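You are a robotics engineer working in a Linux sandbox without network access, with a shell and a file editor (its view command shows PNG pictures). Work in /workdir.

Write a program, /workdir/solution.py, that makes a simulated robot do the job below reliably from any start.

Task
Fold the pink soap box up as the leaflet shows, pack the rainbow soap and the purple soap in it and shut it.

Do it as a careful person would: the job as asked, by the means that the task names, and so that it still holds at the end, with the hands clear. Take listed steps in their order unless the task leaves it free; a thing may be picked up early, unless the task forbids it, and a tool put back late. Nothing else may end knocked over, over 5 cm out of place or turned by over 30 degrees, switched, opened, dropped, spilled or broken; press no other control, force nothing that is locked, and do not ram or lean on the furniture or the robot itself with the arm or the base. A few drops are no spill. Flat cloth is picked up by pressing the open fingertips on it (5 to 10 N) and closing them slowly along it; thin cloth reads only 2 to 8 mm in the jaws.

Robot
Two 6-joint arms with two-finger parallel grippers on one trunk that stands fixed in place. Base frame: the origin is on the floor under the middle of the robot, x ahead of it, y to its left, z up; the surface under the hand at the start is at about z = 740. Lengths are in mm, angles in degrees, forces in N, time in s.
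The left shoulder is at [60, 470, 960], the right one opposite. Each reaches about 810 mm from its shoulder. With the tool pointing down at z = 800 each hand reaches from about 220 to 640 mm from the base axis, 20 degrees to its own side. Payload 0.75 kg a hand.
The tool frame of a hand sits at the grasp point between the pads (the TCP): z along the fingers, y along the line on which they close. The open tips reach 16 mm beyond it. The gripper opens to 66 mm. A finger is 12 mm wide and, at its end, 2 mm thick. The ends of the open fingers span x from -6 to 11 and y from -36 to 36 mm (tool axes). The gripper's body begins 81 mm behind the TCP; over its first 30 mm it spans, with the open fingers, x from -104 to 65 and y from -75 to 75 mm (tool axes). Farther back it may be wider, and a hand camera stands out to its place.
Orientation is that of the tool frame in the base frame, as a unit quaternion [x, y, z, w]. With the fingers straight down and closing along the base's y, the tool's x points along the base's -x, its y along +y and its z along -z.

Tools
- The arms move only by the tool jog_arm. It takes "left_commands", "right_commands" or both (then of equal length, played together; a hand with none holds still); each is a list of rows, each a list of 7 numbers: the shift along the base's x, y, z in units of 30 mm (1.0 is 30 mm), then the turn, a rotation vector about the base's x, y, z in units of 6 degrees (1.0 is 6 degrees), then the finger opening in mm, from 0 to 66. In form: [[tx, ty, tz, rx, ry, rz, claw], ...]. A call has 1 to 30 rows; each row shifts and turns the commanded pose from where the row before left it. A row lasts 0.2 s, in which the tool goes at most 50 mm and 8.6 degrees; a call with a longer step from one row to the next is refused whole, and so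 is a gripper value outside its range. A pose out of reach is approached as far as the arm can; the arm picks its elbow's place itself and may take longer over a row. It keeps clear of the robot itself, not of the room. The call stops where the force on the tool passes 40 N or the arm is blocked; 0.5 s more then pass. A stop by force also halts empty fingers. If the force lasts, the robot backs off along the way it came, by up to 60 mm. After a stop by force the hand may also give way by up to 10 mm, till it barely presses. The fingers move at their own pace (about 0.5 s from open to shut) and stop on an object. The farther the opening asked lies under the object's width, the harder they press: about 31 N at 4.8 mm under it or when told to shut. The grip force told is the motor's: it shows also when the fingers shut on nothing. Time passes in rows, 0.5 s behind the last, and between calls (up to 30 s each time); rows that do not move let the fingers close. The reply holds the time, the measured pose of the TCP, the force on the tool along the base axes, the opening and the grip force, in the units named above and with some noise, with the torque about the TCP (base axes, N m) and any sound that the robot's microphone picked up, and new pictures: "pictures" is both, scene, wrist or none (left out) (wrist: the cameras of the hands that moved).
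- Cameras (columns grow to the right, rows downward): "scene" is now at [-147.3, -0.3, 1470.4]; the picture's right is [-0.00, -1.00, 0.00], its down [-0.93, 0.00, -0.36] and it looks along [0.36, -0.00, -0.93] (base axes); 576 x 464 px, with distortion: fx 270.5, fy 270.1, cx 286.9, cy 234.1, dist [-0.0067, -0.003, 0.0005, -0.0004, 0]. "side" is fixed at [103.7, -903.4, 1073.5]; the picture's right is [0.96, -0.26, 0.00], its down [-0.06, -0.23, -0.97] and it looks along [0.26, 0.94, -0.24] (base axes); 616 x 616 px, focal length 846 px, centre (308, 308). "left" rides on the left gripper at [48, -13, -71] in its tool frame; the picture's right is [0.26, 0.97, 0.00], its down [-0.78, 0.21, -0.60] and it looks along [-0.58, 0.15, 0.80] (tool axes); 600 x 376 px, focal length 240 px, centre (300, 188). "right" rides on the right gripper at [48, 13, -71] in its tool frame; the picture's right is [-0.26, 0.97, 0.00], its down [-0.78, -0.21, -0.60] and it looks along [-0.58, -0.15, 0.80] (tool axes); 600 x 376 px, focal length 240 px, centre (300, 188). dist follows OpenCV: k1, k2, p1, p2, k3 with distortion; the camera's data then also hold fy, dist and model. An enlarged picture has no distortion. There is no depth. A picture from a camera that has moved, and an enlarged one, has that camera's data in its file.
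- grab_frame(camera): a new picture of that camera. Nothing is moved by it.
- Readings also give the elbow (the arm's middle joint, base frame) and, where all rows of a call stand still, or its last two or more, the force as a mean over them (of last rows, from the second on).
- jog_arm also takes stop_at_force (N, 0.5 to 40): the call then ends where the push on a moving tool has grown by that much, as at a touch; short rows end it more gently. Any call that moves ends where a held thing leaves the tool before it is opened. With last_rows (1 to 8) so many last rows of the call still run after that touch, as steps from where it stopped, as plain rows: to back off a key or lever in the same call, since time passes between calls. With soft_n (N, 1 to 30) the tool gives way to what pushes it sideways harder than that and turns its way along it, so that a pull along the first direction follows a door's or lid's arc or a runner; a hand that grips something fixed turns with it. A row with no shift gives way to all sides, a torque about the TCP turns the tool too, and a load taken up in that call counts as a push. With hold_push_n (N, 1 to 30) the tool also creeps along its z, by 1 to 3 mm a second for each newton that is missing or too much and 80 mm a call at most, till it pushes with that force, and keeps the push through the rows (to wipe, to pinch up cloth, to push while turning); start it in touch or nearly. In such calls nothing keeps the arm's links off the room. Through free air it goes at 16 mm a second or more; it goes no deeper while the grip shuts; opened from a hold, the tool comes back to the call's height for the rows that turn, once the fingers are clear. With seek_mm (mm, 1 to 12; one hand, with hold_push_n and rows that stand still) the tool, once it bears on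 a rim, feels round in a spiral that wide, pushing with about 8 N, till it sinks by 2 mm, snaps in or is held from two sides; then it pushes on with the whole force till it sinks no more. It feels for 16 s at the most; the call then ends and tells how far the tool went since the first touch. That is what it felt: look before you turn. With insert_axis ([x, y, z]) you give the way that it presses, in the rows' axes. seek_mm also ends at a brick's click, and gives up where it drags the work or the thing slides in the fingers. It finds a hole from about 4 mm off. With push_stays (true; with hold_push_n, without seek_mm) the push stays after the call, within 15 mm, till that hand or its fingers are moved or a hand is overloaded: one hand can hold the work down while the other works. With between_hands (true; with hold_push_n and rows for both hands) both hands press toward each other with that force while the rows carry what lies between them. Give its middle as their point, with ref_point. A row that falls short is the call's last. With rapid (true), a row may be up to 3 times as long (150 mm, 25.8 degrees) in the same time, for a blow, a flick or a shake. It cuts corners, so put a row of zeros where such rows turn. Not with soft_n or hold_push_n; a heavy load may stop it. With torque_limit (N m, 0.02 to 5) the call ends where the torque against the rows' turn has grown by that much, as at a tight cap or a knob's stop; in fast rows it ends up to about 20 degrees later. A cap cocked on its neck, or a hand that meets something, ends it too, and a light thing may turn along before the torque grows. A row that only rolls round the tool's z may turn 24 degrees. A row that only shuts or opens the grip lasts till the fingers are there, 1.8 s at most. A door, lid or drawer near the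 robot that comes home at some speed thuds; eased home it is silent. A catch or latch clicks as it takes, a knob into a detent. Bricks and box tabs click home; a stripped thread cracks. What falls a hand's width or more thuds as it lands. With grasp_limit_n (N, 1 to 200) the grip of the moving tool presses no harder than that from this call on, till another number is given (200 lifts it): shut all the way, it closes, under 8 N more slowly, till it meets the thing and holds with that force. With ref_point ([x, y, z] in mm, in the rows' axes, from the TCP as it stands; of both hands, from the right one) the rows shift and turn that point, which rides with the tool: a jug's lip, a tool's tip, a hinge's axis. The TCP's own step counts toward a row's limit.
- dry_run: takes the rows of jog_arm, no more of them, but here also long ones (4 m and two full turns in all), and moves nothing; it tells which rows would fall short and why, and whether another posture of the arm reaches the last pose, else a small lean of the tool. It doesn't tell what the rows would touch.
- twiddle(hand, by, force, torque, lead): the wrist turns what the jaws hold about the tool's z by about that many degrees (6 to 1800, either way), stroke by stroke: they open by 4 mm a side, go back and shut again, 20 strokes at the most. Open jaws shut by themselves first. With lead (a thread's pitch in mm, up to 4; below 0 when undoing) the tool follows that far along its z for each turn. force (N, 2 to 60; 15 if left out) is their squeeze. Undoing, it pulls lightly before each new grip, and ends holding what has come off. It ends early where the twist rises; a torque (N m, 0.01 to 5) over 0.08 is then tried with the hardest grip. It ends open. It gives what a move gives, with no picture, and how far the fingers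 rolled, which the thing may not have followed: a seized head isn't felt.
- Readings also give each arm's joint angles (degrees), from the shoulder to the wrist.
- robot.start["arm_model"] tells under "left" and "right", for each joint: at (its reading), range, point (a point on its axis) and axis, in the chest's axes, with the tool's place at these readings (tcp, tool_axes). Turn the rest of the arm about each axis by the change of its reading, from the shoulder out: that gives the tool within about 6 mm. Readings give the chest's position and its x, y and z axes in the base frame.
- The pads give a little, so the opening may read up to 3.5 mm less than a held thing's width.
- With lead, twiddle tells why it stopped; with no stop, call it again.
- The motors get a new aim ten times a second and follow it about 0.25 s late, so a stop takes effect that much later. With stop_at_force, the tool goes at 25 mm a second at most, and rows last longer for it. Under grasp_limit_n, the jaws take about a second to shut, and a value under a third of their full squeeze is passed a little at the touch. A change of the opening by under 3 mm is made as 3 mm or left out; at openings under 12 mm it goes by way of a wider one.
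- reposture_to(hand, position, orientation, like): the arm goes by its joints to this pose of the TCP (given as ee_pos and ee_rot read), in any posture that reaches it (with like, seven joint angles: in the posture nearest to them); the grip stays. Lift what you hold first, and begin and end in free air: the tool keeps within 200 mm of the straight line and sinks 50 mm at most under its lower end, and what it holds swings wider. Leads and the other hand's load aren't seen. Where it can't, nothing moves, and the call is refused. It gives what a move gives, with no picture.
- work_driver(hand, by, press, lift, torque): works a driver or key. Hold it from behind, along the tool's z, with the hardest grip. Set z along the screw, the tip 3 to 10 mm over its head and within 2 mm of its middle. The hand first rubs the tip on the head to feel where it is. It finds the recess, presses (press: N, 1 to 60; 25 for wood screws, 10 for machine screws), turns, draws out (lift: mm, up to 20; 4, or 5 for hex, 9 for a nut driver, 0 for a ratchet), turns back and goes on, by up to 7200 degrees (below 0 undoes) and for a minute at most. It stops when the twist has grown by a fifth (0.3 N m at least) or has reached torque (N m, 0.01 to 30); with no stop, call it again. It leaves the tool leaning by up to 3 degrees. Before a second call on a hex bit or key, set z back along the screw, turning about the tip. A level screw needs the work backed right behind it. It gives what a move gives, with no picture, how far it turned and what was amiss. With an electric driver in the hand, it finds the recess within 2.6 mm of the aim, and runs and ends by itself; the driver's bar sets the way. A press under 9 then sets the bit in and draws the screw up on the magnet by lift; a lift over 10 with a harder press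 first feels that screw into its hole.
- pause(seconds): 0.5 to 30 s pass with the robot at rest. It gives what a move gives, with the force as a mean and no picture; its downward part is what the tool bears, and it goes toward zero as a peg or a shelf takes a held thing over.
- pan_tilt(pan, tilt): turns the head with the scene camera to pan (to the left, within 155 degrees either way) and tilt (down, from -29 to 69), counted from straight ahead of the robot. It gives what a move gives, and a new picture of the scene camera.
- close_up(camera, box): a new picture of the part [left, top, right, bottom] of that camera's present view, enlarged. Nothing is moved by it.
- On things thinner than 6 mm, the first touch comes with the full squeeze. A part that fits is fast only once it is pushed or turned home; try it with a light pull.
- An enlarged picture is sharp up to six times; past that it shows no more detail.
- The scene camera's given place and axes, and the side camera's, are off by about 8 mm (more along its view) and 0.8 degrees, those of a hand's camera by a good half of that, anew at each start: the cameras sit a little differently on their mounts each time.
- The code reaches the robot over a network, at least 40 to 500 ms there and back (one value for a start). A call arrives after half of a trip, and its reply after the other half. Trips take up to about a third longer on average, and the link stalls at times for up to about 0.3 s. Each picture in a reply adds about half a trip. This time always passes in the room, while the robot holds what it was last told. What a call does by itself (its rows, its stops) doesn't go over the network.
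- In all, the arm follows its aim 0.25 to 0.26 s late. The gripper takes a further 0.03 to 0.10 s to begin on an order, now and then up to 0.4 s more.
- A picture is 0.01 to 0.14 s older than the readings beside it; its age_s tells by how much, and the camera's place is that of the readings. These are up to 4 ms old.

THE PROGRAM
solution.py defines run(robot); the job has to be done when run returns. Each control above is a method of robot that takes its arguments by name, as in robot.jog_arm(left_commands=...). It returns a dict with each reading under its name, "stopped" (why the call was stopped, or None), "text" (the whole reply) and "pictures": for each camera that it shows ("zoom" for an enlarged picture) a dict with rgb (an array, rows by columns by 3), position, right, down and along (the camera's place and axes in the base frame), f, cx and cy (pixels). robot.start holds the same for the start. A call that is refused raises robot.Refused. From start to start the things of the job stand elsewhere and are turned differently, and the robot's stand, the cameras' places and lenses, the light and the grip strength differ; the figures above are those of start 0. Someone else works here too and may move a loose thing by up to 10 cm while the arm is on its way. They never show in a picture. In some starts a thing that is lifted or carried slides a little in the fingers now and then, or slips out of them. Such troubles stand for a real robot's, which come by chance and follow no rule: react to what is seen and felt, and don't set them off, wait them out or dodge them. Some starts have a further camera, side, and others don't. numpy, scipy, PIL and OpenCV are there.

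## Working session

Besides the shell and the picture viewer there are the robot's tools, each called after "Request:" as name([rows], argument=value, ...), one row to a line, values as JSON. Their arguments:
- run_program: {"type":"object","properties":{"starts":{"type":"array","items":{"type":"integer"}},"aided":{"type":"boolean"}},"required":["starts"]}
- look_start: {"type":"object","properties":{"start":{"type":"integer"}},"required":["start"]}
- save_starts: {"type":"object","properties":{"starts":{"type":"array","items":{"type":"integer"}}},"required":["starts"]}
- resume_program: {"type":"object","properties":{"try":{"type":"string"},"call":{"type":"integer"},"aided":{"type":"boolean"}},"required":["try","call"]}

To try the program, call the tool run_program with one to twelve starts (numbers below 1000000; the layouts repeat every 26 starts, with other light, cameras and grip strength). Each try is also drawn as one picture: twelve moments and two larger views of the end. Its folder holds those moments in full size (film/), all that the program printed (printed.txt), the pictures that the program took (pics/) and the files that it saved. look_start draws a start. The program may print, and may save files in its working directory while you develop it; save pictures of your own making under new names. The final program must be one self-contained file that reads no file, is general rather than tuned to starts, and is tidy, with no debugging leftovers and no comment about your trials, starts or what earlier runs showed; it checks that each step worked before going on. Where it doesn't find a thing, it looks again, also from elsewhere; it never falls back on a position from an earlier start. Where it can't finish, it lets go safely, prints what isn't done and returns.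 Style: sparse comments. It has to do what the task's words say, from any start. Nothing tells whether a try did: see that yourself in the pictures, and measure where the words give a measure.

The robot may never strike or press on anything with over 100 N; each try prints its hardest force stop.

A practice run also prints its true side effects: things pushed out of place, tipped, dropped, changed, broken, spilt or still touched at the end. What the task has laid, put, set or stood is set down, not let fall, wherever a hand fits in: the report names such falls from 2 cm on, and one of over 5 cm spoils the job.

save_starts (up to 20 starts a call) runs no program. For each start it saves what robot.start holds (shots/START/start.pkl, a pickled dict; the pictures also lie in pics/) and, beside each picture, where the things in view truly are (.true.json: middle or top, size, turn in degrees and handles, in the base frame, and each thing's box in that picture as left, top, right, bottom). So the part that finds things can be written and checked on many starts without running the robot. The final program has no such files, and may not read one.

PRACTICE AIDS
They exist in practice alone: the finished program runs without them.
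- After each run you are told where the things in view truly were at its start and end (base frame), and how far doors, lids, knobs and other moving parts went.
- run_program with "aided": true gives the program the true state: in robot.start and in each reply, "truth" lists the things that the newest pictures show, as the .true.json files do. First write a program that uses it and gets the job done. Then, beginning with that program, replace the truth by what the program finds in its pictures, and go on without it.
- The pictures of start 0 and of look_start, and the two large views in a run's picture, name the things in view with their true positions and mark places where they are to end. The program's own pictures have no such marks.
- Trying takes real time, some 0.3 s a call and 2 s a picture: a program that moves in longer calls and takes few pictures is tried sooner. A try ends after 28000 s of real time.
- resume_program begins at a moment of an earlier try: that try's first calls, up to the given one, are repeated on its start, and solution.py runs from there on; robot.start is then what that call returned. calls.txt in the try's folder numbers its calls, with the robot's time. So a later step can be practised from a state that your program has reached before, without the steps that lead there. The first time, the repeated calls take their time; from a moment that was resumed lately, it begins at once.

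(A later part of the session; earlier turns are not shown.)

View /workdir/dev/m.png

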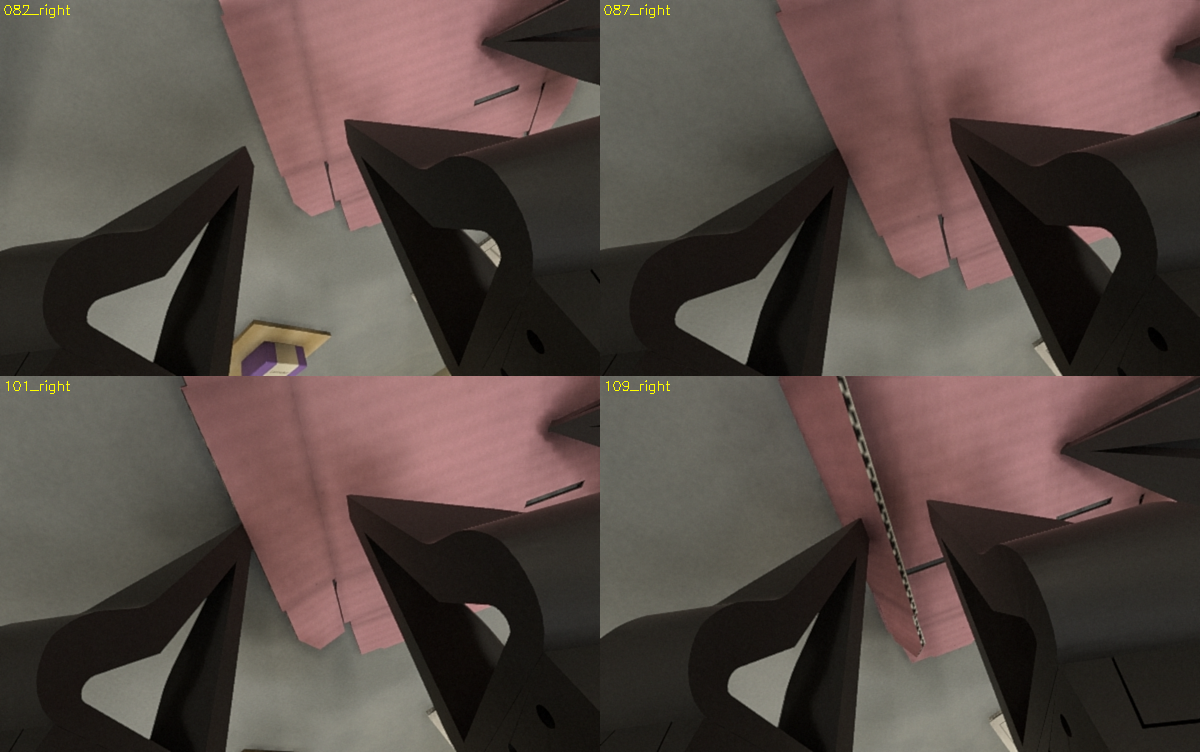

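```bash
cd /workdir; cat > solution.py <<'EOF'
import numpy as np
def run(robot):
    z=[0,0,0,0,0,0,66]
    def show(tag,r):
        print(tag, r['left_ee_pos'], r['right_ee_pos'], r['stopped'])
        print('   ', [l[:260] for l in r['text'].split('\n') if not l.startswith(('left_','right_','t:','chest','head'))])
    show('a',robot.jog_arm(right_commands=[[0,0,-0.5,0,0,0,66]]*4+[z]*3))
    for k in range(4):
        show('stop',robot.jog_arm(left_commands=[[0,0.3,0,0,0,0,66]]*5,stop_at_force=0.5))
        show('p',robot.pause(seconds=1))
    show('r0',robot.jog_arm(right_commands=[z]*3))
    show('far',robot.jog_arm(left_commands=[[1.2,0,0.3,0,0,0,66]]*10))
    show('p',robot.pause(seconds=1))
    show('back',robot.jog_arm(left_commands=[[-1.2,0,-0.3,0,0,0,66]]*3))
EOF
```

```text
(no output)
```

Request:
run_program(starts=[0], aided=true)

```text
start 0: the program ran to its end; ended at 17 s after 13 calls; force stops 0; side effects: none; picture: runs/068_start0/film.png
truly, at the start (base frame, mm): pink soap box middle [259.0, 41.0, 741.0], turned -102.0 degrees; rainbow soap middle [352.0, -259.0, 758.0], turned -169.0 degrees; pink soap box inside top [260.0, 41.0, 743.0], turned -102.0 degrees; purple soap middle [363.0, -354.0, 758.0], turned -176.0 degrees; pink soap box lid middle [390.0, 12.0, 741.0], turned to -0.0 degrees (shut 90.0, open 0.0); pink soap box back wall middle [327.0, 26.0, 741.0], turned to -0.0 degrees (shut 90.0, open 0.0); pink soap box right lid wing middle [371.0, -80.0, 741.0], turned to 0.0 degrees (shut 90.0, open 0.0); pink soap box lid flap middle [448.0, -1.0, 741.0], turned to 0.0 degrees (shut 90.0, open 0.0); pink soap box right back ear middle [303.0, -75.0, 741.0], turned to 0.0 degrees (shut 90.0, open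 0.0); pink soap box left lid wing middle [412.0, 104.0, 741.0], turned to 0.0 degrees (shut 90.0, open 0.0); pink soap box left back ear middle [348.0, 128.0, 741.0], turned to 0.0 degrees (shut 90.0, open 0.0); pink soap box right side middle [236.0, -61.0, 741.0], turned to 0.0 degrees (shut 90.0, open 0.0); pink soap box left side middle [281.0, 144.0, 741.0], turned to 0.0 degrees (shut 90.0, open 0.0); pink soap box front wall middle [190.0, 56.0, 741.0], turned to -0.0 degrees (shut 90.0, open 0.0); pink soap box left front ear middle [212.0, 158.0, 741.0], turned to 0.0 degrees (shut 90.0, open 0.0); soap board middle [358.0, -307.0, 743.0], turned -173.0 degrees
truly, at the end (base frame, mm): pink soap box middle [259.0, 41.0, 741.0], turned -102.0 degrees; rainbow soap middle [352.0, -259.0, 758.0], turned -169.0 degrees; pink soap box inside top [260.0, 41.0, 743.0], turned -102.0 degrees; purple soap middle [363.0, -354.0, 758.0], turned -176.0 degrees; pink soap box back wall middle [327.0, 26.0, 741.0], turned to -0.0 degrees (shut 90.0, open 0.0); pink soap box right side middle [236.0, -61.0, 741.0], turned to 0.0 degrees (shut 90.0, open 0.0); pink soap box front wall middle [190.0, 56.0, 741.0], turned to -0.0 degrees (shut 90.0, open 0.0); pink soap box right back ear middle [303.0, -75.0, 741.0], turned to 0.0 degrees (shut 90.0, open 0.0); pink soap box lid middle [390.0, 12.0, 741.0], turned to -0.0 degrees (shut 90.0, open 0.0); pink soap box left side middle [281.0, 144.0, 741.0], turned to 0.0 degrees (shut 90.0, open 0.0); pink soap box right lid wing middle [371.0, -80.0, 741.0], turned to 0.0 degrees (shut 90.0, open 0.0); pink soap box left back ear middle [348.0, 128.0, 741.0], turned to 0.0 degrees (shut 90.0, open 0.0); pink soap box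 left front ear middle [212.0, 158.0, 741.0], turned to 0.0 degrees (shut 90.0, open 0.0); pink soap box left lid wing middle [412.0, 104.0, 741.0], turned to 0.0 degrees (shut 90.0, open 0.0); pink soap box lid flap middle [448.0, -1.0, 741.0], turned to 0.0 degrees (shut 90.0, open 0.0); soap board middle [358.0, -307.0, 743.0], turned -173.0 degrees
truly, parts that move: pink soap box lid turns from 90 (shut) to 0 (open) degrees: -0 at the start, -0 to -0 on the way, -0 at the end; pink soap box back wall turns from 90 (shut) to 0 (open) degrees: -0 at the start, -0 to -0 on the way, -0 at the end; pink soap box right lid wing turns from 90 (shut) to 0 (open) degrees: 0 at the start, 0 to 0 on the way, 0 at the end; pink soap box lid flap turns from 90 (shut) to 0 (open) degrees: 0 at the start, 0 to 0 on the way, 0 at the end; pink soap box right back ear turns from 90 (shut) to 0 (open) degrees: 0 at the start, 0 to 0 on the way, 0 at the end; pink soap box left lid wing turns from 90 (shut) to 0 (open) degrees: 0 at the start, 0 to 0 on the way, 0 at the end; pink soap box left back ear turns from 90 (shut) to 0 (open) degrees: 0 at the start, 0 to 0 on the way, 0 at the end; pink soap box right side turns from 90 (shut) to 0 (open) degrees: 0 at the start, 0 to 0 on the way, 0 at the end
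e force on the tool changed by as much as was asked; the commanded pose now lies on the row's line, as far along as the tool got
    ["left joints allow a turn about the tool's z of: [230.0, -110.0]", "stopped in row 1 (left hand): the force on the tool changed by as much as was asked; the commanded pose now lies on the row's line, as far along as the tool got"]
p [353.8, 4.6, 998.8] [347.3, -358.8, 1022.9] None
    []
stop [354.4, 4.6, 990.1] [347.3, -358.8, 1022.9] stopped in row 1 (left hand): the force on the tool changed by as much as was asked; the commanded pose now lies on the row's line, as far along as the tool got
    ["left joints allow a turn about the tool's z of: [230.0, -110.0]", "stopped in row 1 (left hand): the force on the tool changed by as much as was asked; the commanded pose now lies on the row's line, as far along as the tool got"]
p [354.3, 4.4, 991.1] [347.3, -358.9, 1022.9] None
    []
stop [354.1, 4.7, 984.1] [347.3, -358.9, 1022.9] stopped in row 1 (left hand): the force on the tool changed by as much as was asked; the commanded pose now lies on the row's line, as far along as the tool got
    ["left joints allow a turn about the tool's z of: [230.0, -110.0]", "stopped in row 1 (left hand): the force on the tool changed by as much as was asked; the commanded pose now lies on the row's line, as far along as the tool got"]
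p [354.2, 4.6, 984.5] [347.3, -358.9, 1022.9] None
    []
stop [353.9, 5.9, 989.9] [347.3, -358.9, 1022.9] stopped in row 1 (left hand): the force on the tool changed by as much as was asked; the commanded pose now lies on the row's line, as far along as the tool got
    ["left joints allow a turn about the tool's z of: [230.0, -110.0]", "stopped in row 1 (left hand): the force on the tool changed by as much as was asked; the commanded pose now lies on the row's line, as far along as the tool got"]
p [353.9, 5.8, 990.3] [347.3, -359.0, 1022.9] None
    []
r0 [353.9, 5.7, 990.4] [347.3, -359.0, 1022.9] None
    ["right joints allow a turn about the tool's z of: [150.0, -190.0]"]
far [360.5, 5.6, 992.0] [347.3, -359.0, 1022.9] None
    ['left hand out of reach, approached as far as the arm can: row 1 (row 1: the arm is stretched; short by 28.0 mm and 0.0 degrees)', "left joints allow a turn about the tool's z of: [230.0, -110.0]"]
p [360.7, 5.5, 992.1] [347.3, -359.0, 1022.9] None
    []
back [255.1, 4.9, 951.0] [347.4, -359.0, 1022.9] None
    ["left joints allow a turn about the tool's z of: [240.0, -100.0]"]
```

```bash
cd /workdir; cat > solution.py <<'EOF'
import numpy as np
def run(robot):
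    z=[0,0,0,0,0,0,66]
    def show(tag,r):
        print(tag, r['left_ee_pos'], r['right_ee_pos'], str(r['stopped'])[-70:])
    show('a',robot.jog_arm(right_commands=[[0,0,-0.5,0,0,0,66]]*4+[z]*3, left_commands=[[0,1.4,-1,0,0,0,66]]*7))
    for k in range(3):
        show('stop',robot.jog_arm(left_commands=[[0,0,-0.3,0,0,0,66]]*16))
        show('p',robot.pause(seconds=1))
    show('r0',robot.jog_arm(right_commands=[z]*3))
EOF
```

```text
(no output)
```

Request:
run_program(starts=[0], aided=true)

```text
start 0: the program crashed; ended at 0 s after 1 calls; force stops 0; side effects: none; picture: runs/069_start0/film.png
truly, at the start (base frame, mm): pink soap box middle [259.0, 41.0, 741.0], turned -102.0 degrees; rainbow soap middle [352.0, -259.0, 758.0], turned -169.0 degrees; pink soap box inside top [260.0, 41.0, 743.0], turned -102.0 degrees; purple soap middle [363.0, -354.0, 758.0], turned -176.0 degrees; pink soap box lid middle [390.0, 12.0, 741.0], turned to -0.0 degrees (shut 90.0, open 0.0); pink soap box back wall middle [327.0, 26.0, 741.0], turned to -0.0 degrees (shut 90.0, open 0.0); pink soap box right lid wing middle [371.0, -80.0, 741.0], turned to 0.0 degrees (shut 90.0, open 0.0); pink soap box lid flap middle [448.0, -1.0, 741.0], turned to 0.0 degrees (shut 90.0, open 0.0); pink soap box right back ear middle [303.0, -75.0, 741.0], turned to 0.0 degrees (shut 90.0, open 0.0); pink soap box left lid wing middle [412.0, 104.0, 741.0], turned to 0.0 degrees (shut 90.0, open 0.0); pink soap box left back ear middle [348.0, 128.0, 741.0], turned to 0.0 degrees (shut 90.0, open 0.0); pink soap box right side middle [236.0, -61.0, 741.0], turned to 0.0 degrees (shut 90.0, open 0.0); pink soap box left side middle [281.0, 144.0, 741.0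], turned to 0.0 degrees (shut 90.0, open 0.0); pink soap box front wall middle [190.0, 56.0, 741.0], turned to -0.0 degrees (shut 90.0, open 0.0); pink soap box left front ear middle [212.0, 158.0, 741.0], turned to 0.0 degrees (shut 90.0, open 0.0); soap board middle [358.0, -307.0, 743.0], turned -173.0 degrees
truly, at the end (base frame, mm): pink soap box middle [259.0, 41.0, 741.0], turned -102.0 degrees; rainbow soap middle [352.0, -259.0, 758.0], turned -169.0 degrees; pink soap box inside top [260.0, 41.0, 743.0], turned -102.0 degrees; purple soap middle [363.0, -354.0, 758.0], turned -176.0 degrees; pink soap box lid middle [390.0, 12.0, 741.0], turned to -0.0 degrees (shut 90.0, open 0.0); pink soap box back wall middle [327.0, 26.0, 741.0], turned to -0.0 degrees (shut 90.0, open 0.0); pink soap box right lid wing middle [371.0, -80.0, 741.0], turned to 0.0 degrees (shut 90.0, open 0.0); pink soap box lid flap middle [448.0, -1.0, 741.0], turned to 0.0 degrees (shut 90.0, open 0.0); pink soap box right back ear middle [303.0, -75.0, 741.0], turned to 0.0 degrees (shut 90.0, open 0.0); pink soap box left lid wing middle [412.0, 104.0, 741.0], turned to 0.0 degrees (shut 90.0, open 0.0); pink soap box left back ear middle [348.0, 128.0, 741.0], turned to 0.0 degrees (shut 90.0, open 0.0); pink soap box right side middle [236.0, -61.0, 741.0], turned to 0.0 degrees (shut 90.0, open 0.0); pink soap box left side middle [281.0, 144.0, 741.0], turned to 0.0 degrees (shut 90.0, open 0.0); pink soap box front wall middle [190.0, 56.0, 741.0], turned to -0.0 degrees (shut 90.0, open 0.0); pink soap box left front ear middle [212.0, 158.0, 741.0], turned to 0.0 degrees (shut 90.0, open 0.0); soap board middle [358.0, -307.0, 743.0], turned -173.0 degrees
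truly, parts that move: pink soap box lid turns from 90 (shut) to 0 (open) degrees: -0 at the start, -0 to -0 on the way, -0 at the end; pink soap box back wall turns from 90 (shut) to 0 (open) degrees: -0 at the start, -0 to -0 on the way, -0 at the end; pink soap box right lid wing turns from 90 (shut) to 0 (open) degrees: 0 at the start, 0 to 0 on the way, 0 at the end; pink soap box lid flap turns from 90 (shut) to 0 (open) degrees: 0 at the start, 0 to 0 on the way, 0 at the end; pink soap box right back ear turns from 90 (shut) to 0 (open) degrees: 0 at the start, 0 to 0 on the way, 0 at the end; pink soap box left lid wing turns from 90 (shut) to 0 (open) degrees: 0 at the start, 0 to 0 on the way, 0 at the end; pink soap box left back ear turns from 90 (shut) to 0 (open) degrees: 0 at the start, 0 to 0 on the way, 0 at the end; pink soap box right side turns from 90 (shut) to 0 (open) degrees: 0 at the start, 0 to 0 on the way, 0 at the end
Traceback (most recent call last):
  File "solution.py", line 6, in run
    show('a',robot.jog_arm(right_commands=[[0,0,-0.5,0,0,0,66]]*4+[z]*3, left_commands=[[0,1.4,-1,0,0,0,66]]*7))
             ~~~~~~~~~~~~~^^^^^^^^^^^^^^^^^^^^^^^^^^^^^^^^^^^^^^^^^^^^^^^^^^^^^^^^^^^^^^^^^^^^^^^^^^^^^^^^^^^^^
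Refused: row 1 steps farther than a row can; nothing moved
```

```bash
cd /workdir; sed -i 's/\[\[0,1.4,-1,0,0,0,66\]\]\*7/[[0,1.2,-1,0,0,0,66]]*7/' solution.py
```

```text
(no output)
```

Request:
run_program(starts=[0], aided=true)

```text
start 0: the program ran to its end; ended at 13 s after 8 calls; force stops 3, the hardest at 62 N; side effects: none; picture: runs/070_start0/film.png
truly, at the start (base frame, mm): pink soap box middle [259.0, 41.0, 741.0], turned -102.0 degrees; rainbow soap middle [352.0, -259.0, 758.0], turned -169.0 degrees; pink soap box inside top [260.0, 41.0, 743.0], turned -102.0 degrees; purple soap middle [363.0, -354.0, 758.0], turned -176.0 degrees; pink soap box lid middle [390.0, 12.0, 741.0], turned to -0.0 degrees (shut 90.0, open 0.0); pink soap box back wall middle [327.0, 26.0, 741.0], turned to -0.0 degrees (shut 90.0, open 0.0); pink soap box right lid wing middle [371.0, -80.0, 741.0], turned to 0.0 degrees (shut 90.0, open 0.0); pink soap box lid flap middle [448.0, -1.0, 741.0], turned to 0.0 degrees (shut 90.0, open 0.0); pink soap box right back ear middle [303.0, -75.0, 741.0], turned to 0.0 degrees (shut 90.0, open 0.0); pink soap box left lid wing middle [412.0, 104.0, 741.0], turned to 0.0 degrees (shut 90.0, open 0.0); pink soap box left back ear middle [348.0, 128.0, 741.0], turned to 0.0 degrees (shut 90.0, open 0.0); pink soap box right side middle [236.0, -61.0, 741.0], turned to 0.0 degrees (shut 90.0, open 0.0); pink soap box left side middle [281.0, 144.0, 741.0], turned to 0.0 degrees (shut 90.0, open 0.0); pink soap box front wall middle [190.0, 56.0, 741.0], turned to -0.0 degrees (shut 90.0, open 0.0); pink soap box left front ear middle [212.0, 158.0, 741.0], turned to 0.0 degrees (shut 90.0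, open 0.0); soap board middle [358.0, -307.0, 743.0], turned -173.0 degrees
truly, at the end (base frame, mm): pink soap box middle [259.0, 41.0, 741.0], turned -102.0 degrees; rainbow soap middle [352.0, -259.0, 758.0], turned -169.0 degrees; pink soap box inside top [260.0, 41.0, 743.0], turned -102.0 degrees; purple soap middle [363.0, -354.0, 758.0], turned -176.0 degrees; pink soap box left back ear middle [348.0, 128.0, 741.0], turned to 0.0 degrees (shut 90.0, open 0.0); pink soap box left side middle [281.0, 144.0, 741.0], turned to 0.0 degrees (shut 90.0, open 0.0); pink soap box left lid wing middle [412.0, 104.0, 741.0], turned to 0.0 degrees (shut 90.0, open 0.0); pink soap box left front ear middle [212.0, 158.0, 741.0], turned to 0.0 degrees (shut 90.0, open 0.0); pink soap box back wall middle [327.0, 26.0, 741.0], turned to -0.0 degrees (shut 90.0, open 0.0); pink soap box lid middle [390.0, 12.0, 741.0], turned to -0.0 degrees (shut 90.0, open 0.0); pink soap box front wall middle [190.0, 56.0, 741.0], turned to -0.0 degrees (shut 90.0, open 0.0); pink soap box lid flap middle [448.0, -1.0, 741.0], turned to 0.0 degrees (shut 90.0, open 0.0); soap board middle [358.0, -307.0, 743.0], turned -173.0 degrees; pink soap box right back ear middle [303.0, -75.0, 741.0], turned to 0.0 degrees (shut 90.0, open 0.0); pink soap box right lid wing middle [371.0, -80.0, 741.0], turned to 0.0 degrees (shut 90.0, open 0.0); pink soap box right side middle [236.0, -61.0, 741.0], turned to 0.0 degrees (shut 90.0, open 0.0)
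truly, parts that move: pink soap box lid turns from 90 (shut) to 0 (open) degrees: -0 at the start, -0 to -0 on the way, -0 at the end; pink soap box back wall turns from 90 (shut) to 0 (open) degrees: -0 at the start, -0 to -0 on the way, -0 at the end; pink soap box right lid wing turns from 90 (shut) to 0 (open) degrees: 0 at the start, 0 to 0 on the way, 0 at the end; pink soap box lid flap turns from 90 (shut) to 0 (open) degrees: 0 at the start, 0 to 0 on the way, 0 at the end; pink soap box right back ear turns from 90 (shut) to 0 (open) degrees: 0 at the start, 0 to 0 on the way, 0 at the end; pink soap box left lid wing turns from 90 (shut) to 0 (open) degrees: 0 at the start, 0 to 0 on the way, 0 at the end; pink soap box left back ear turns from 90 (shut) to 0 (open) degrees: 0 at the start, 0 to 0 on the way, 0 at the end; pink soap box right side turns from 90 (shut) to 0 (open) degrees: 0 at the start, 0 to 0 on the way, 0 at the end
a [349.9, 258.3, 797.1] [346.2, -359.6, 1021.9] None
stop [355.3, 256.8, 755.7] [345.7, -359.9, 1021.2] s are from after the stop); the commanded pose is now the measured one
p [355.2, 256.7, 755.8] [345.6, -359.9, 1021.1] None
stop [356.2, 256.8, 756.0] [345.6, -360.0, 1021.1] s are from after the stop); the commanded pose is now the measured one
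p [356.1, 256.7, 756.0] [345.6, -360.0, 1021.1] None
stop [356.7, 256.8, 756.0] [345.6, -360.0, 1021.1] s are from after the stop); the commanded pose is now the measured one
p [356.5, 256.9, 756.1] [345.7, -360.1, 1021.1] None
r0 [356.4, 257.0, 756.2] [345.7, -360.1, 1021.1] None
```

```bash
cd /workdir; cat > solution.py <<'EOF'
import numpy as np
def run(robot):
    z=[0,0,0,0,0,0,66]
    def show(tag,r):
        print(tag, r['left_ee_pos'], r['left_ft_force'], r['right_ee_pos'], str(r['stopped'])[-70:])
    show('a',robot.jog_arm(right_commands=[[0.6,0.8,-1.2,0,0,0,66]]*7, left_commands=[[0,1.2,-1,0,0,0,66]]*7))
    show('press',robot.jog_arm(left_commands=[[0,0,-0.2,0,0,0,66]]*11+[z]*3))
    show('p',robot.pause(seconds=1))
    show('stop',robot.jog_arm(right_commands=[[0,0,-0.25,0,0,0,66]]*24))
    show('p',robot.pause(seconds=1))
    show('up 45',robot.jog_arm(left_commands=[[0,0,0.3,0,0,0,66]]*5+[z]*3))
EOF
```

```text
(no output)
```

Request:
run_program(starts=[0], aided=true)

```text
start 0: the program ran to its end; ended at 14 s after 6 calls; force stops 2, the hardest at 50 N; side effects: none; picture: runs/071_start0/film.png
truly, at the start (base frame, mm): pink soap box middle [259.0, 41.0, 741.0], turned -102.0 degrees; rainbow soap middle [352.0, -259.0, 758.0], turned -169.0 degrees; pink soap box inside top [260.0, 41.0, 743.0], turned -102.0 degrees; purple soap middle [363.0, -354.0, 758.0], turned -176.0 degrees; pink soap box lid middle [390.0, 12.0, 741.0], turned to -0.0 degrees (shut 90.0, open 0.0); pink soap box back wall middle [327.0, 26.0, 741.0], turned to -0.0 degrees (shut 90.0, open 0.0); pink soap box right lid wing middle [371.0, -80.0, 741.0], turned to 0.0 degrees (shut 90.0, open 0.0); pink soap box lid flap middle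 [448.0, -1.0, 741.0], turned to 0.0 degrees (shut 90.0, open 0.0); pink soap box right back ear middle [303.0, -75.0, 741.0], turned to 0.0 degrees (shut 90.0, open 0.0); pink soap box left lid wing middle [412.0, 104.0, 741.0], turned to 0.0 degrees (shut 90.0, open 0.0); pink soap box left back ear middle [348.0, 128.0, 741.0], turned to 0.0 degrees (shut 90.0, open 0.0); pink soap box right side middle [236.0, -61.0, 741.0], turned to 0.0 degrees (shut 90.0, open 0.0); pink soap box left side middle [281.0, 144.0, 741.0], turned to 0.0 degrees (shut 90.0, open 0.0); pink soap box front wall middle [190.0, 56.0, 741.0], turned to -0.0 degrees (shut 90.0, open 0.0); pink soap box left front ear middle [212.0, 158.0, 741.0], turned to 0.0 degrees (shut 90.0, open 0.0); soap board middle [358.0, -307.0, 743.0], turned -173.0 degrees
truly, at the end (base frame, mm): pink soap box middle [259.0, 41.0, 741.0], turned -102.0 degrees; rainbow soap middle [352.0, -259.0, 758.0], turned -169.0 degrees; pink soap box inside top [260.0, 41.0, 743.0], turned -102.0 degrees; purple soap middle [363.0, -354.0, 758.0], turned -176.0 degrees; pink soap box left back ear middle [348.0, 128.0, 741.0], turned to 0.0 degrees (shut 90.0, open 0.0); pink soap box left side middle [281.0, 144.0, 741.0], turned to 0.0 degrees (shut 90.0, open 0.0); pink soap box right lid wing middle [371.0, -80.0, 741.0], turned to 0.0 degrees (shut 90.0, open 0.0); soap board middle [358.0, -307.0, 743.0], turned -173.0 degrees; pink soap box left lid wing middle [412.0, 104.0, 741.0], turned to 0.0 degrees (shut 90.0, open 0.0); pink soap box left front ear middle [212.0, 158.0, 741.0], turned to 0.0 degrees (shut 90.0, open 0.0); pink soap box lid flap middle [448.0, -1.0, 741.0], turned to 0.0 degrees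 (shut 90.0, open 0.0); pink soap box right back ear middle [303.0, -75.0, 741.0], turned to 0.0 degrees (shut 90.0, open 0.0); pink soap box lid middle [390.0, 12.0, 741.0], turned to -0.0 degrees (shut 90.0, open 0.0); pink soap box back wall middle [327.0, 26.0, 741.0], turned to -0.0 degrees (shut 90.0, open 0.0); pink soap box front wall middle [190.0, 56.0, 741.0], turned to -0.0 degrees (shut 90.0, open 0.0); pink soap box right side middle [236.0, -61.0, 741.0], turned to 0.0 degrees (shut 90.0, open 0.0)
truly, parts that move: pink soap box lid turns from 90 (shut) to 0 (open) degrees: -0 at the start, -0 to -0 on the way, -0 at the end; pink soap box back wall turns from 90 (shut) to 0 (open) degrees: -0 at the start, -0 to -0 on the way, -0 at the end; pink soap box right lid wing turns from 90 (shut) to 0 (open) degrees: 0 at the start, 0 to 0 on the way, 0 at the end; pink soap box lid flap turns from 90 (shut) to 0 (open) degrees: 0 at the start, 0 to 0 on the way, 0 at the end; pink soap box right back ear turns from 90 (shut) to 0 (open) degrees: 0 at the start, 0 to 0 on the way, 0 at the end; pink soap box left lid wing turns from 90 (shut) to 0 (open) degrees: 0 at the start, 0 to 0 on the way, 0 at the end; pink soap box left back ear turns from 90 (shut) to 0 (open) degrees: 0 at the start, 0 to 0 on the way, 0 at the end; pink soap box right side turns from 90 (shut) to 0 (open) degrees: 0 at the start, 0 to 0 on the way, 0 at the end
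a [349.6, 258.4, 796.9] [3.0, -2.1, -1.5] [466.8, -196.5, 825.6] None
press [354.6, 256.6, 755.8] [-2.3, 0.4, 7.3] [467.5, -195.7, 824.7] s are from after the stop); the commanded pose is now the measured one
p [354.6, 256.6, 755.9] [-2.0, 0.6, 3.4] [467.7, -195.5, 824.9] None
stop [354.8, 256.9, 755.9] [0.0, 0.0, 0.1] [471.8, -193.5, 757.2] s are from after the stop); the commanded pose is now the measured one
p [354.8, 256.8, 755.9] [0.4, 0.5, 0.0] [471.7, -193.5, 757.3] None
up 45 [349.7, 260.0, 789.9] [-0.7, -0.2, -4.3] [471.8, -193.4, 757.3] None
```

```bash
cd /workdir; sed -i 's/\[\[0,0,-0.2,0,0,0,66\]\]\*11+/[[0,0,-0.1,0,0,0,66]]*18+/' solution.py
```

```text
(no output)
```

Request:
run_program(starts=[0], aided=true)

```text
start 0: the program ran to its end; ended at 16 s after 6 calls; force stops 1, the hardest at 49 N; side effects: none; picture: runs/072_start0/film.png
truly, at the start (base frame, mm): pink soap box middle [259.0, 41.0, 741.0], turned -102.0 degrees; rainbow soap middle [352.0, -259.0, 758.0], turned -169.0 degrees; pink soap box inside top [260.0, 41.0, 743.0], turned -102.0 degrees; purple soap middle [363.0, -354.0, 758.0], turned -176.0 degrees; pink soap box lid middle [390.0, 12.0, 741.0], turned to -0.0 degrees (shut 90.0, open 0.0); pink soap box back wall middle [327.0, 26.0, 741.0], turned to -0.0 degrees (shut 90.0, open 0.0); pink soap box right lid wing middle [371.0, -80.0, 741.0], turned to 0.0 degrees (shut 90.0, open 0.0); pink soap box lid flap middle [448.0, -1.0, 741.0], turned to 0.0 degrees (shut 90.0, open 0.0); pink soap box right back ear middle [303.0, -75.0, 741.0], turned to 0.0 degrees (shut 90.0, open 0.0); pink soap box left lid wing middle [412.0, 104.0, 741.0], turned to 0.0 degrees (shut 90.0,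 open 0.0); pink soap box left back ear middle [348.0, 128.0, 741.0], turned to 0.0 degrees (shut 90.0, open 0.0); pink soap box right side middle [236.0, -61.0, 741.0], turned to 0.0 degrees (shut 90.0, open 0.0); pink soap box left side middle [281.0, 144.0, 741.0], turned to 0.0 degrees (shut 90.0, open 0.0); pink soap box front wall middle [190.0, 56.0, 741.0], turned to -0.0 degrees (shut 90.0, open 0.0); pink soap box left front ear middle [212.0, 158.0, 741.0], turned to 0.0 degrees (shut 90.0, open 0.0); soap board middle [358.0, -307.0, 743.0], turned -173.0 degrees
truly, at the end (base frame, mm): pink soap box middle [259.0, 41.0, 741.0], turned -102.0 degrees; rainbow soap middle [352.0, -259.0, 758.0], turned -169.0 degrees; pink soap box inside top [260.0, 41.0, 743.0], turned -102.0 degrees; purple soap middle [363.0, -354.0, 758.0], turned -176.0 degrees; pink soap box left back ear middle [348.0, 128.0, 741.0], turned to 0.0 degrees (shut 90.0, open 0.0); pink soap box left side middle [281.0, 144.0, 741.0], turned to 0.0 degrees (shut 90.0, open 0.0); pink soap box right lid wing middle [371.0, -80.0, 741.0], turned to 0.0 degrees (shut 90.0, open 0.0); soap board middle [358.0, -307.0, 743.0], turned -173.0 degrees; pink soap box left lid wing middle [412.0, 104.0, 741.0], turned to 0.0 degrees (shut 90.0, open 0.0); pink soap box left front ear middle [212.0, 158.0, 741.0], turned to 0.0 degrees (shut 90.0, open 0.0); pink soap box lid flap middle [448.0, -1.0, 741.0], turned to 0.0 degrees (shut 90.0, open 0.0); pink soap box right back ear middle [303.0, -75.0, 741.0], turned to 0.0 degrees (shut 90.0, open 0.0); pink soap box lid middle [390.0, 12.0, 741.0], turned to -0.0 degrees (shut 90.0, open 0.0); pink soap box back wall middle [327.0, 26.0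, 741.0], turned to -0.0 degrees (shut 90.0, open 0.0); pink soap box front wall middle [190.0, 56.0, 741.0], turned to -0.0 degrees (shut 90.0, open 0.0); pink soap box right side middle [236.0, -61.0, 741.0], turned to 0.0 degrees (shut 90.0, open 0.0)
truly, parts that move: pink soap box lid turns from 90 (shut) to 0 (open) degrees: -0 at the start, -0 to -0 on the way, -0 at the end; pink soap box back wall turns from 90 (shut) to 0 (open) degrees: -0 at the start, -0 to -0 on the way, -0 at the end; pink soap box right lid wing turns from 90 (shut) to 0 (open) degrees: 0 at the start, 0 to 0 on the way, 0 at the end; pink soap box lid flap turns from 90 (shut) to 0 (open) degrees: 0 at the start, 0 to 0 on the way, 0 at the end; pink soap box right back ear turns from 90 (shut) to 0 (open) degrees: 0 at the start, 0 to 0 on the way, 0 at the end; pink soap box left lid wing turns from 90 (shut) to 0 (open) degrees: 0 at the start, 0 to 0 on the way, 0 at the end; pink soap box left back ear turns from 90 (shut) to 0 (open) degrees: 0 at the start, 0 to 0 on the way, 0 at the end; pink soap box right side turns from 90 (shut) to 0 (open) degrees: 0 at the start, 0 to 0 on the way, 0 at the end
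a [349.9, 258.3, 797.1] [2.9, -2.0, -1.3] [466.6, -196.8, 825.6] None
press [354.0, 257.0, 755.6] [-2.1, 1.1, 20.3] [468.3, -195.0, 825.1] None
p [354.0, 257.1, 755.6] [-2.2, 1.8, 21.6] [468.5, -194.7, 825.1] None
stop [354.2, 257.0, 755.7] [-3.6, 1.5, 8.1] [474.0, -191.8, 756.9] s are from after the stop); the commanded pose is now the measured one
p [354.1, 257.0, 755.8] [-2.4, 1.6, 4.7] [473.9, -191.8, 757.0] None
up 45 [349.5, 259.9, 789.6] [-1.0, 0.8, -4.3] [473.9, -191.6, 757.1] None
```

```bash
cd /workdir; sed -n '/== front_wall/,$p' runs/067_start9/log.txt | grep -v "find_box\|^ " | cut -c1-165
```

```text
#239 == front_wall t 504 real 708
#239 plan left lid wing here inf there [ 300.  160. -130.] 0.04 0.17 best 0.04
#239 slide [left left side -1 0] [[339 142 160] [300 160 -130]] 9
#242 locate left [[82 0.96] [85 0.95]] [ 1.2 -4.5 -0.2] {} |  err [ 1.9 -3.1 -0.3]
#243 carry 1.9
#246 locate left [[92 1.00] [90 1.00]] [-3.   0.4 -2.1] {} |  err [ 2.  -0.6 -1. ] at [ 295.  161. -129.    0.]
#246 do left lid wing [ 297.   160.4 -130. ] 0.06 left [[-90 [40.0 135 150 36.0 0.60]]]
#248 locate left [[72 1.00] [72 1.00]] [ 1.5 -0.3 -0.6] {} |  err [ 3.5 -0.9 -0.7]
#252 locate left [[71 0.99] [71 0.99]] [ 0.   0.4 -0.9] {} |  err [ 3.6 -0.5 -0.7]
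#255 pressed [-2.  -0.6] | 
#261 pried [-13.1  21.8] 19.9 |  {LLW:103}
#267 over [ 1.3 -2.2] |  {LLW:172}
#270 locate left [[49 1.00] [49 1.00]] [ 1.4 -0.1 -1.6] {left lid wing:100} |  {LLW:100} err [ 4.  -0.6 -0.5]
#272 == left_lid_wing t 582 real 819
#272 plan right lid wing here 1.0 there [440. 160. 160.] 0.26 0.18 best 0.19
#272 slide [left right side 1 25] [[300 160 -131] [440 160 160]] 9
#276 locate left [[184 1.00] [176 1.00]] [-0.6 -1.6 -1.1] {} |  err [ 3.4 -2.2 -0.7]
#277 carry 1.9
#280 locate left [[199 1.00] [200 1.00]] [ 1.4  1.2 -3.3] {} |  err [ 1.4 -2.8 -0.8] at [440. 164. 161.   0.]
#280 plan right lid wing here 0.25 there [440. 160. 160.] 0.26 0.12 best 0.19
#280 do right lid wing [441.4 161.2 160.2] 0.25 left [[90 [-40.0 168 -60.0 36.0 0.60]]]
#282 locate left [[87 1.00] [88 1.00]] [ 2.4 -1.9 -1.4] {} |  err [ 3.7 -4.7 -1. ]
#285 locate left [[79 1.00] [79 1.00]] [ 0.1  0.3 -1.5] {} |  err [ 3.9 -4.4 -0.9]
#288 pressed [-1.4  0.2] | 
#295 pried [-28.3  29.8] 19.9 |  {RLW:35.5}
#301 over [ 2.6 -2.8] |  {RLW:172}
#304 locate left [[69 1.00] [69 1.00]] [-1.1 -1.3 -1.3] {right lid wing:101} |  {RLW:100} err [ 2.8 -4.6 -0.2]
#306 == right_lid_wing t 663 real 931
#306 plan lid flap here inf there [300. 100. -50.] 0.15 0.24 best 0.07
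#306 slide [left right side 1 0] [[443 158 161] [300 100 -50.0]] 17
#309 locate left [[115 1.00] [125 1.00]] [-0.8  1.7 -0.9] {} |  err [ 0.9 -2.9 -0.7]
#310 carry 1.9
#314 locate left [[159 1.00] [158 1.00]] [ 1.3  2.6 -1.3] {} |  err [ 2.3  1.6 -0.3] at [299. 101. -50.   0.]
#314 do lid flap [301.3 102.6 -50.3] 0.15 left [[-90 [0.0 25.0 90.0 29.0 -0.0]]]
#316 locate left [[66 1.00] [66 1.00]] [ 1.6 -1.7 -1.1] {} |  err [ 3.9 -0.1 -0.1]
#319 locate left [[54 1.00] [55 1.00]] [-0.3 -0.6 -1.2] {} |  err [ 3.7 -0.7 -0.1]
#322 pressed [-1.6 -1.1] | 
#330 pried [-47.1  91.3] 95.8 |  {LF:3.0 BW:20.9 LID:28.4}
#334 lever [ 14.   3. -42.  28.] -4.7 0.21 -0.53 |  {LF:1.1 LID:8.8 BW:4.8} at [299.  99. -50.   0.]
#336 lever [ 14.   7. -42.  18.] -9.4 2.7 1.1 |  {LF:3.2 LID:17.0}
#338 lever [ 15.  12. -40.   8.] -8.5 3.3 0.85 |  {LF:54.0 LID:13.0 BW:0.20}
#340 lever [ 13.  14. -38.   3.] -8.8 -1.5 0.63 |  {LF:82.6 LID:-0.10}
#342 lever [  6.  18. -38.   3.] -8.8 -1.1 0.21 |  {LF:101}
#344 lever [  4.  20. -38.   3.] -8.1 -0.83 1.4 |  {LF:103}
#348 locate left [[32 0.93] [41 0.94]] [ 1.8 -9.1  0.1] {lid flap:59.7} |  {LF:60.4 BW:6.4 LID:8.4} err [ 5.4 -7.8 -0.4]
#350 == lid_flap t 749 real 1070
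#350 plan soaps and lid here inf there [380.  40.   0.] 0.13 0.18 best 0.13
#350 slide [left right side 1 25] [[304 91.2 -50.4] [380 40.0 -0.00]] 7
#353 locate left [[187 0.99] [195 1.00]] [-2.  10.3 -1.1] {} |  err [ 3.4  1.4 -0.3]
#354 carry 1.9
#357 locate left [[125 0.99] [153 1.00]] [ 2.5 -0.4 -0.5] {} |  err [ 0.5 -0.4 -0.3] at [382.  40.   1.   0.]
#357 do soaps and lid [382.5  39.6   0.7] 0.14 right [[[27 180 90] []] [90 []] [0 []]]
#360 locate right [[91 1.00] [94 1.00]] [-0.5 -4.9 -0.1] {} |  err [-0.  -5.3  0.4]
#362 soap purple soap 23 [ 423.2 -360.7  767. ] 8.0 | err [-0.8 -5.7 -3. ] 0.0
#364 soap grip 49.0
#367 soap purple soap 23 [413.9  39.6 815.8] -88.7
#367 in hand [-1.3  1.2  0. ] | err [ 0.9 -6.4 -1.2] 0.35
#371 soap purple soap 33 [417.   36.1 766.9] -89.6 | err [ 2.  -6.9 -0.1] -0.63
#373 locate right [[88 1.00] [89 1.00]] [ 1.2  1.2 -0.3] {} |  err [ 0.2 -6.2  0.3] at [383.  42.   1.   0.]
#375 soap rainbow soap 10 [ 405.1 -265.3  767. ] -165 | err [-0.9 -4.3 -3. ] -0.00
#377 soap grip 49.3
#380 soap rainbow soap 37 [345.   33.9 811. ] 89.5
#380 in hand [-1.1 -2.1  0. ] | err [ 1.  -5.1 -2. ] -1.5
#384 soap rainbow soap 38 [346.4  37.2 766.9] 89.3 | err [ 2.4 -3.8 -0.1] -1.7
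#384 == packed t 827 real 1167
#387 locate right [[79 1.00] [80 1.00]] [0.5 0.5 0.2] {} |  err [ 0.7 -5.7  0. ]
#390 locate left [[78 0.68] [30 1.00]] [ 0.6  6.5 -0.2] {} |  err [ 1.3  0.8 -0.5]
#394 lid [88 28 34 40] [-1.  -2.3  0.2] |  {LID:25.0 BW:90.7}
#399 lid [84 73 40 45] [-3.  -1.2 -1.8] |  {LID:64.2 LBE:90.2 RBE:90.2} at [383.  39.   1.   0.]
#400 == stop t 862 real 1225
#402 tuck [ -0.1 -56.   41.4] |  {LF:73.7 LID:67.4}
#404 tuck [  0.3 -50.7  38.5] |  {LF:87.8 RFE:90.9 LFE:90.9}
#406 tuck [ -1.3 -41.3  36.7] |  {LF:108 LID:69.4 RFE:89.4 LFE:89.4}
#408 tuck [ -1.5 -39.4  34.5] |  {LF:106 LID:75.1 BW:85.9 LBE:89.0 RBE:89.0}
#410 lid [86 85 40 45] [-2.5  0.3  5.2] |  {LF:104 LID:77.8}
#413 lid [89 91 40 45] [-0.4  1.  -4.3] |  {LID:96.9 LF:82.4 BW:87.2 LBE:91.3 RBE:91.3 LLW:98.9 RLW:99.0}
#419 shut {LBE:89.9 RBE:89.9}
#420 == soaps_and_lid t 896 real 1276
#421 end t 901 real 1280
```

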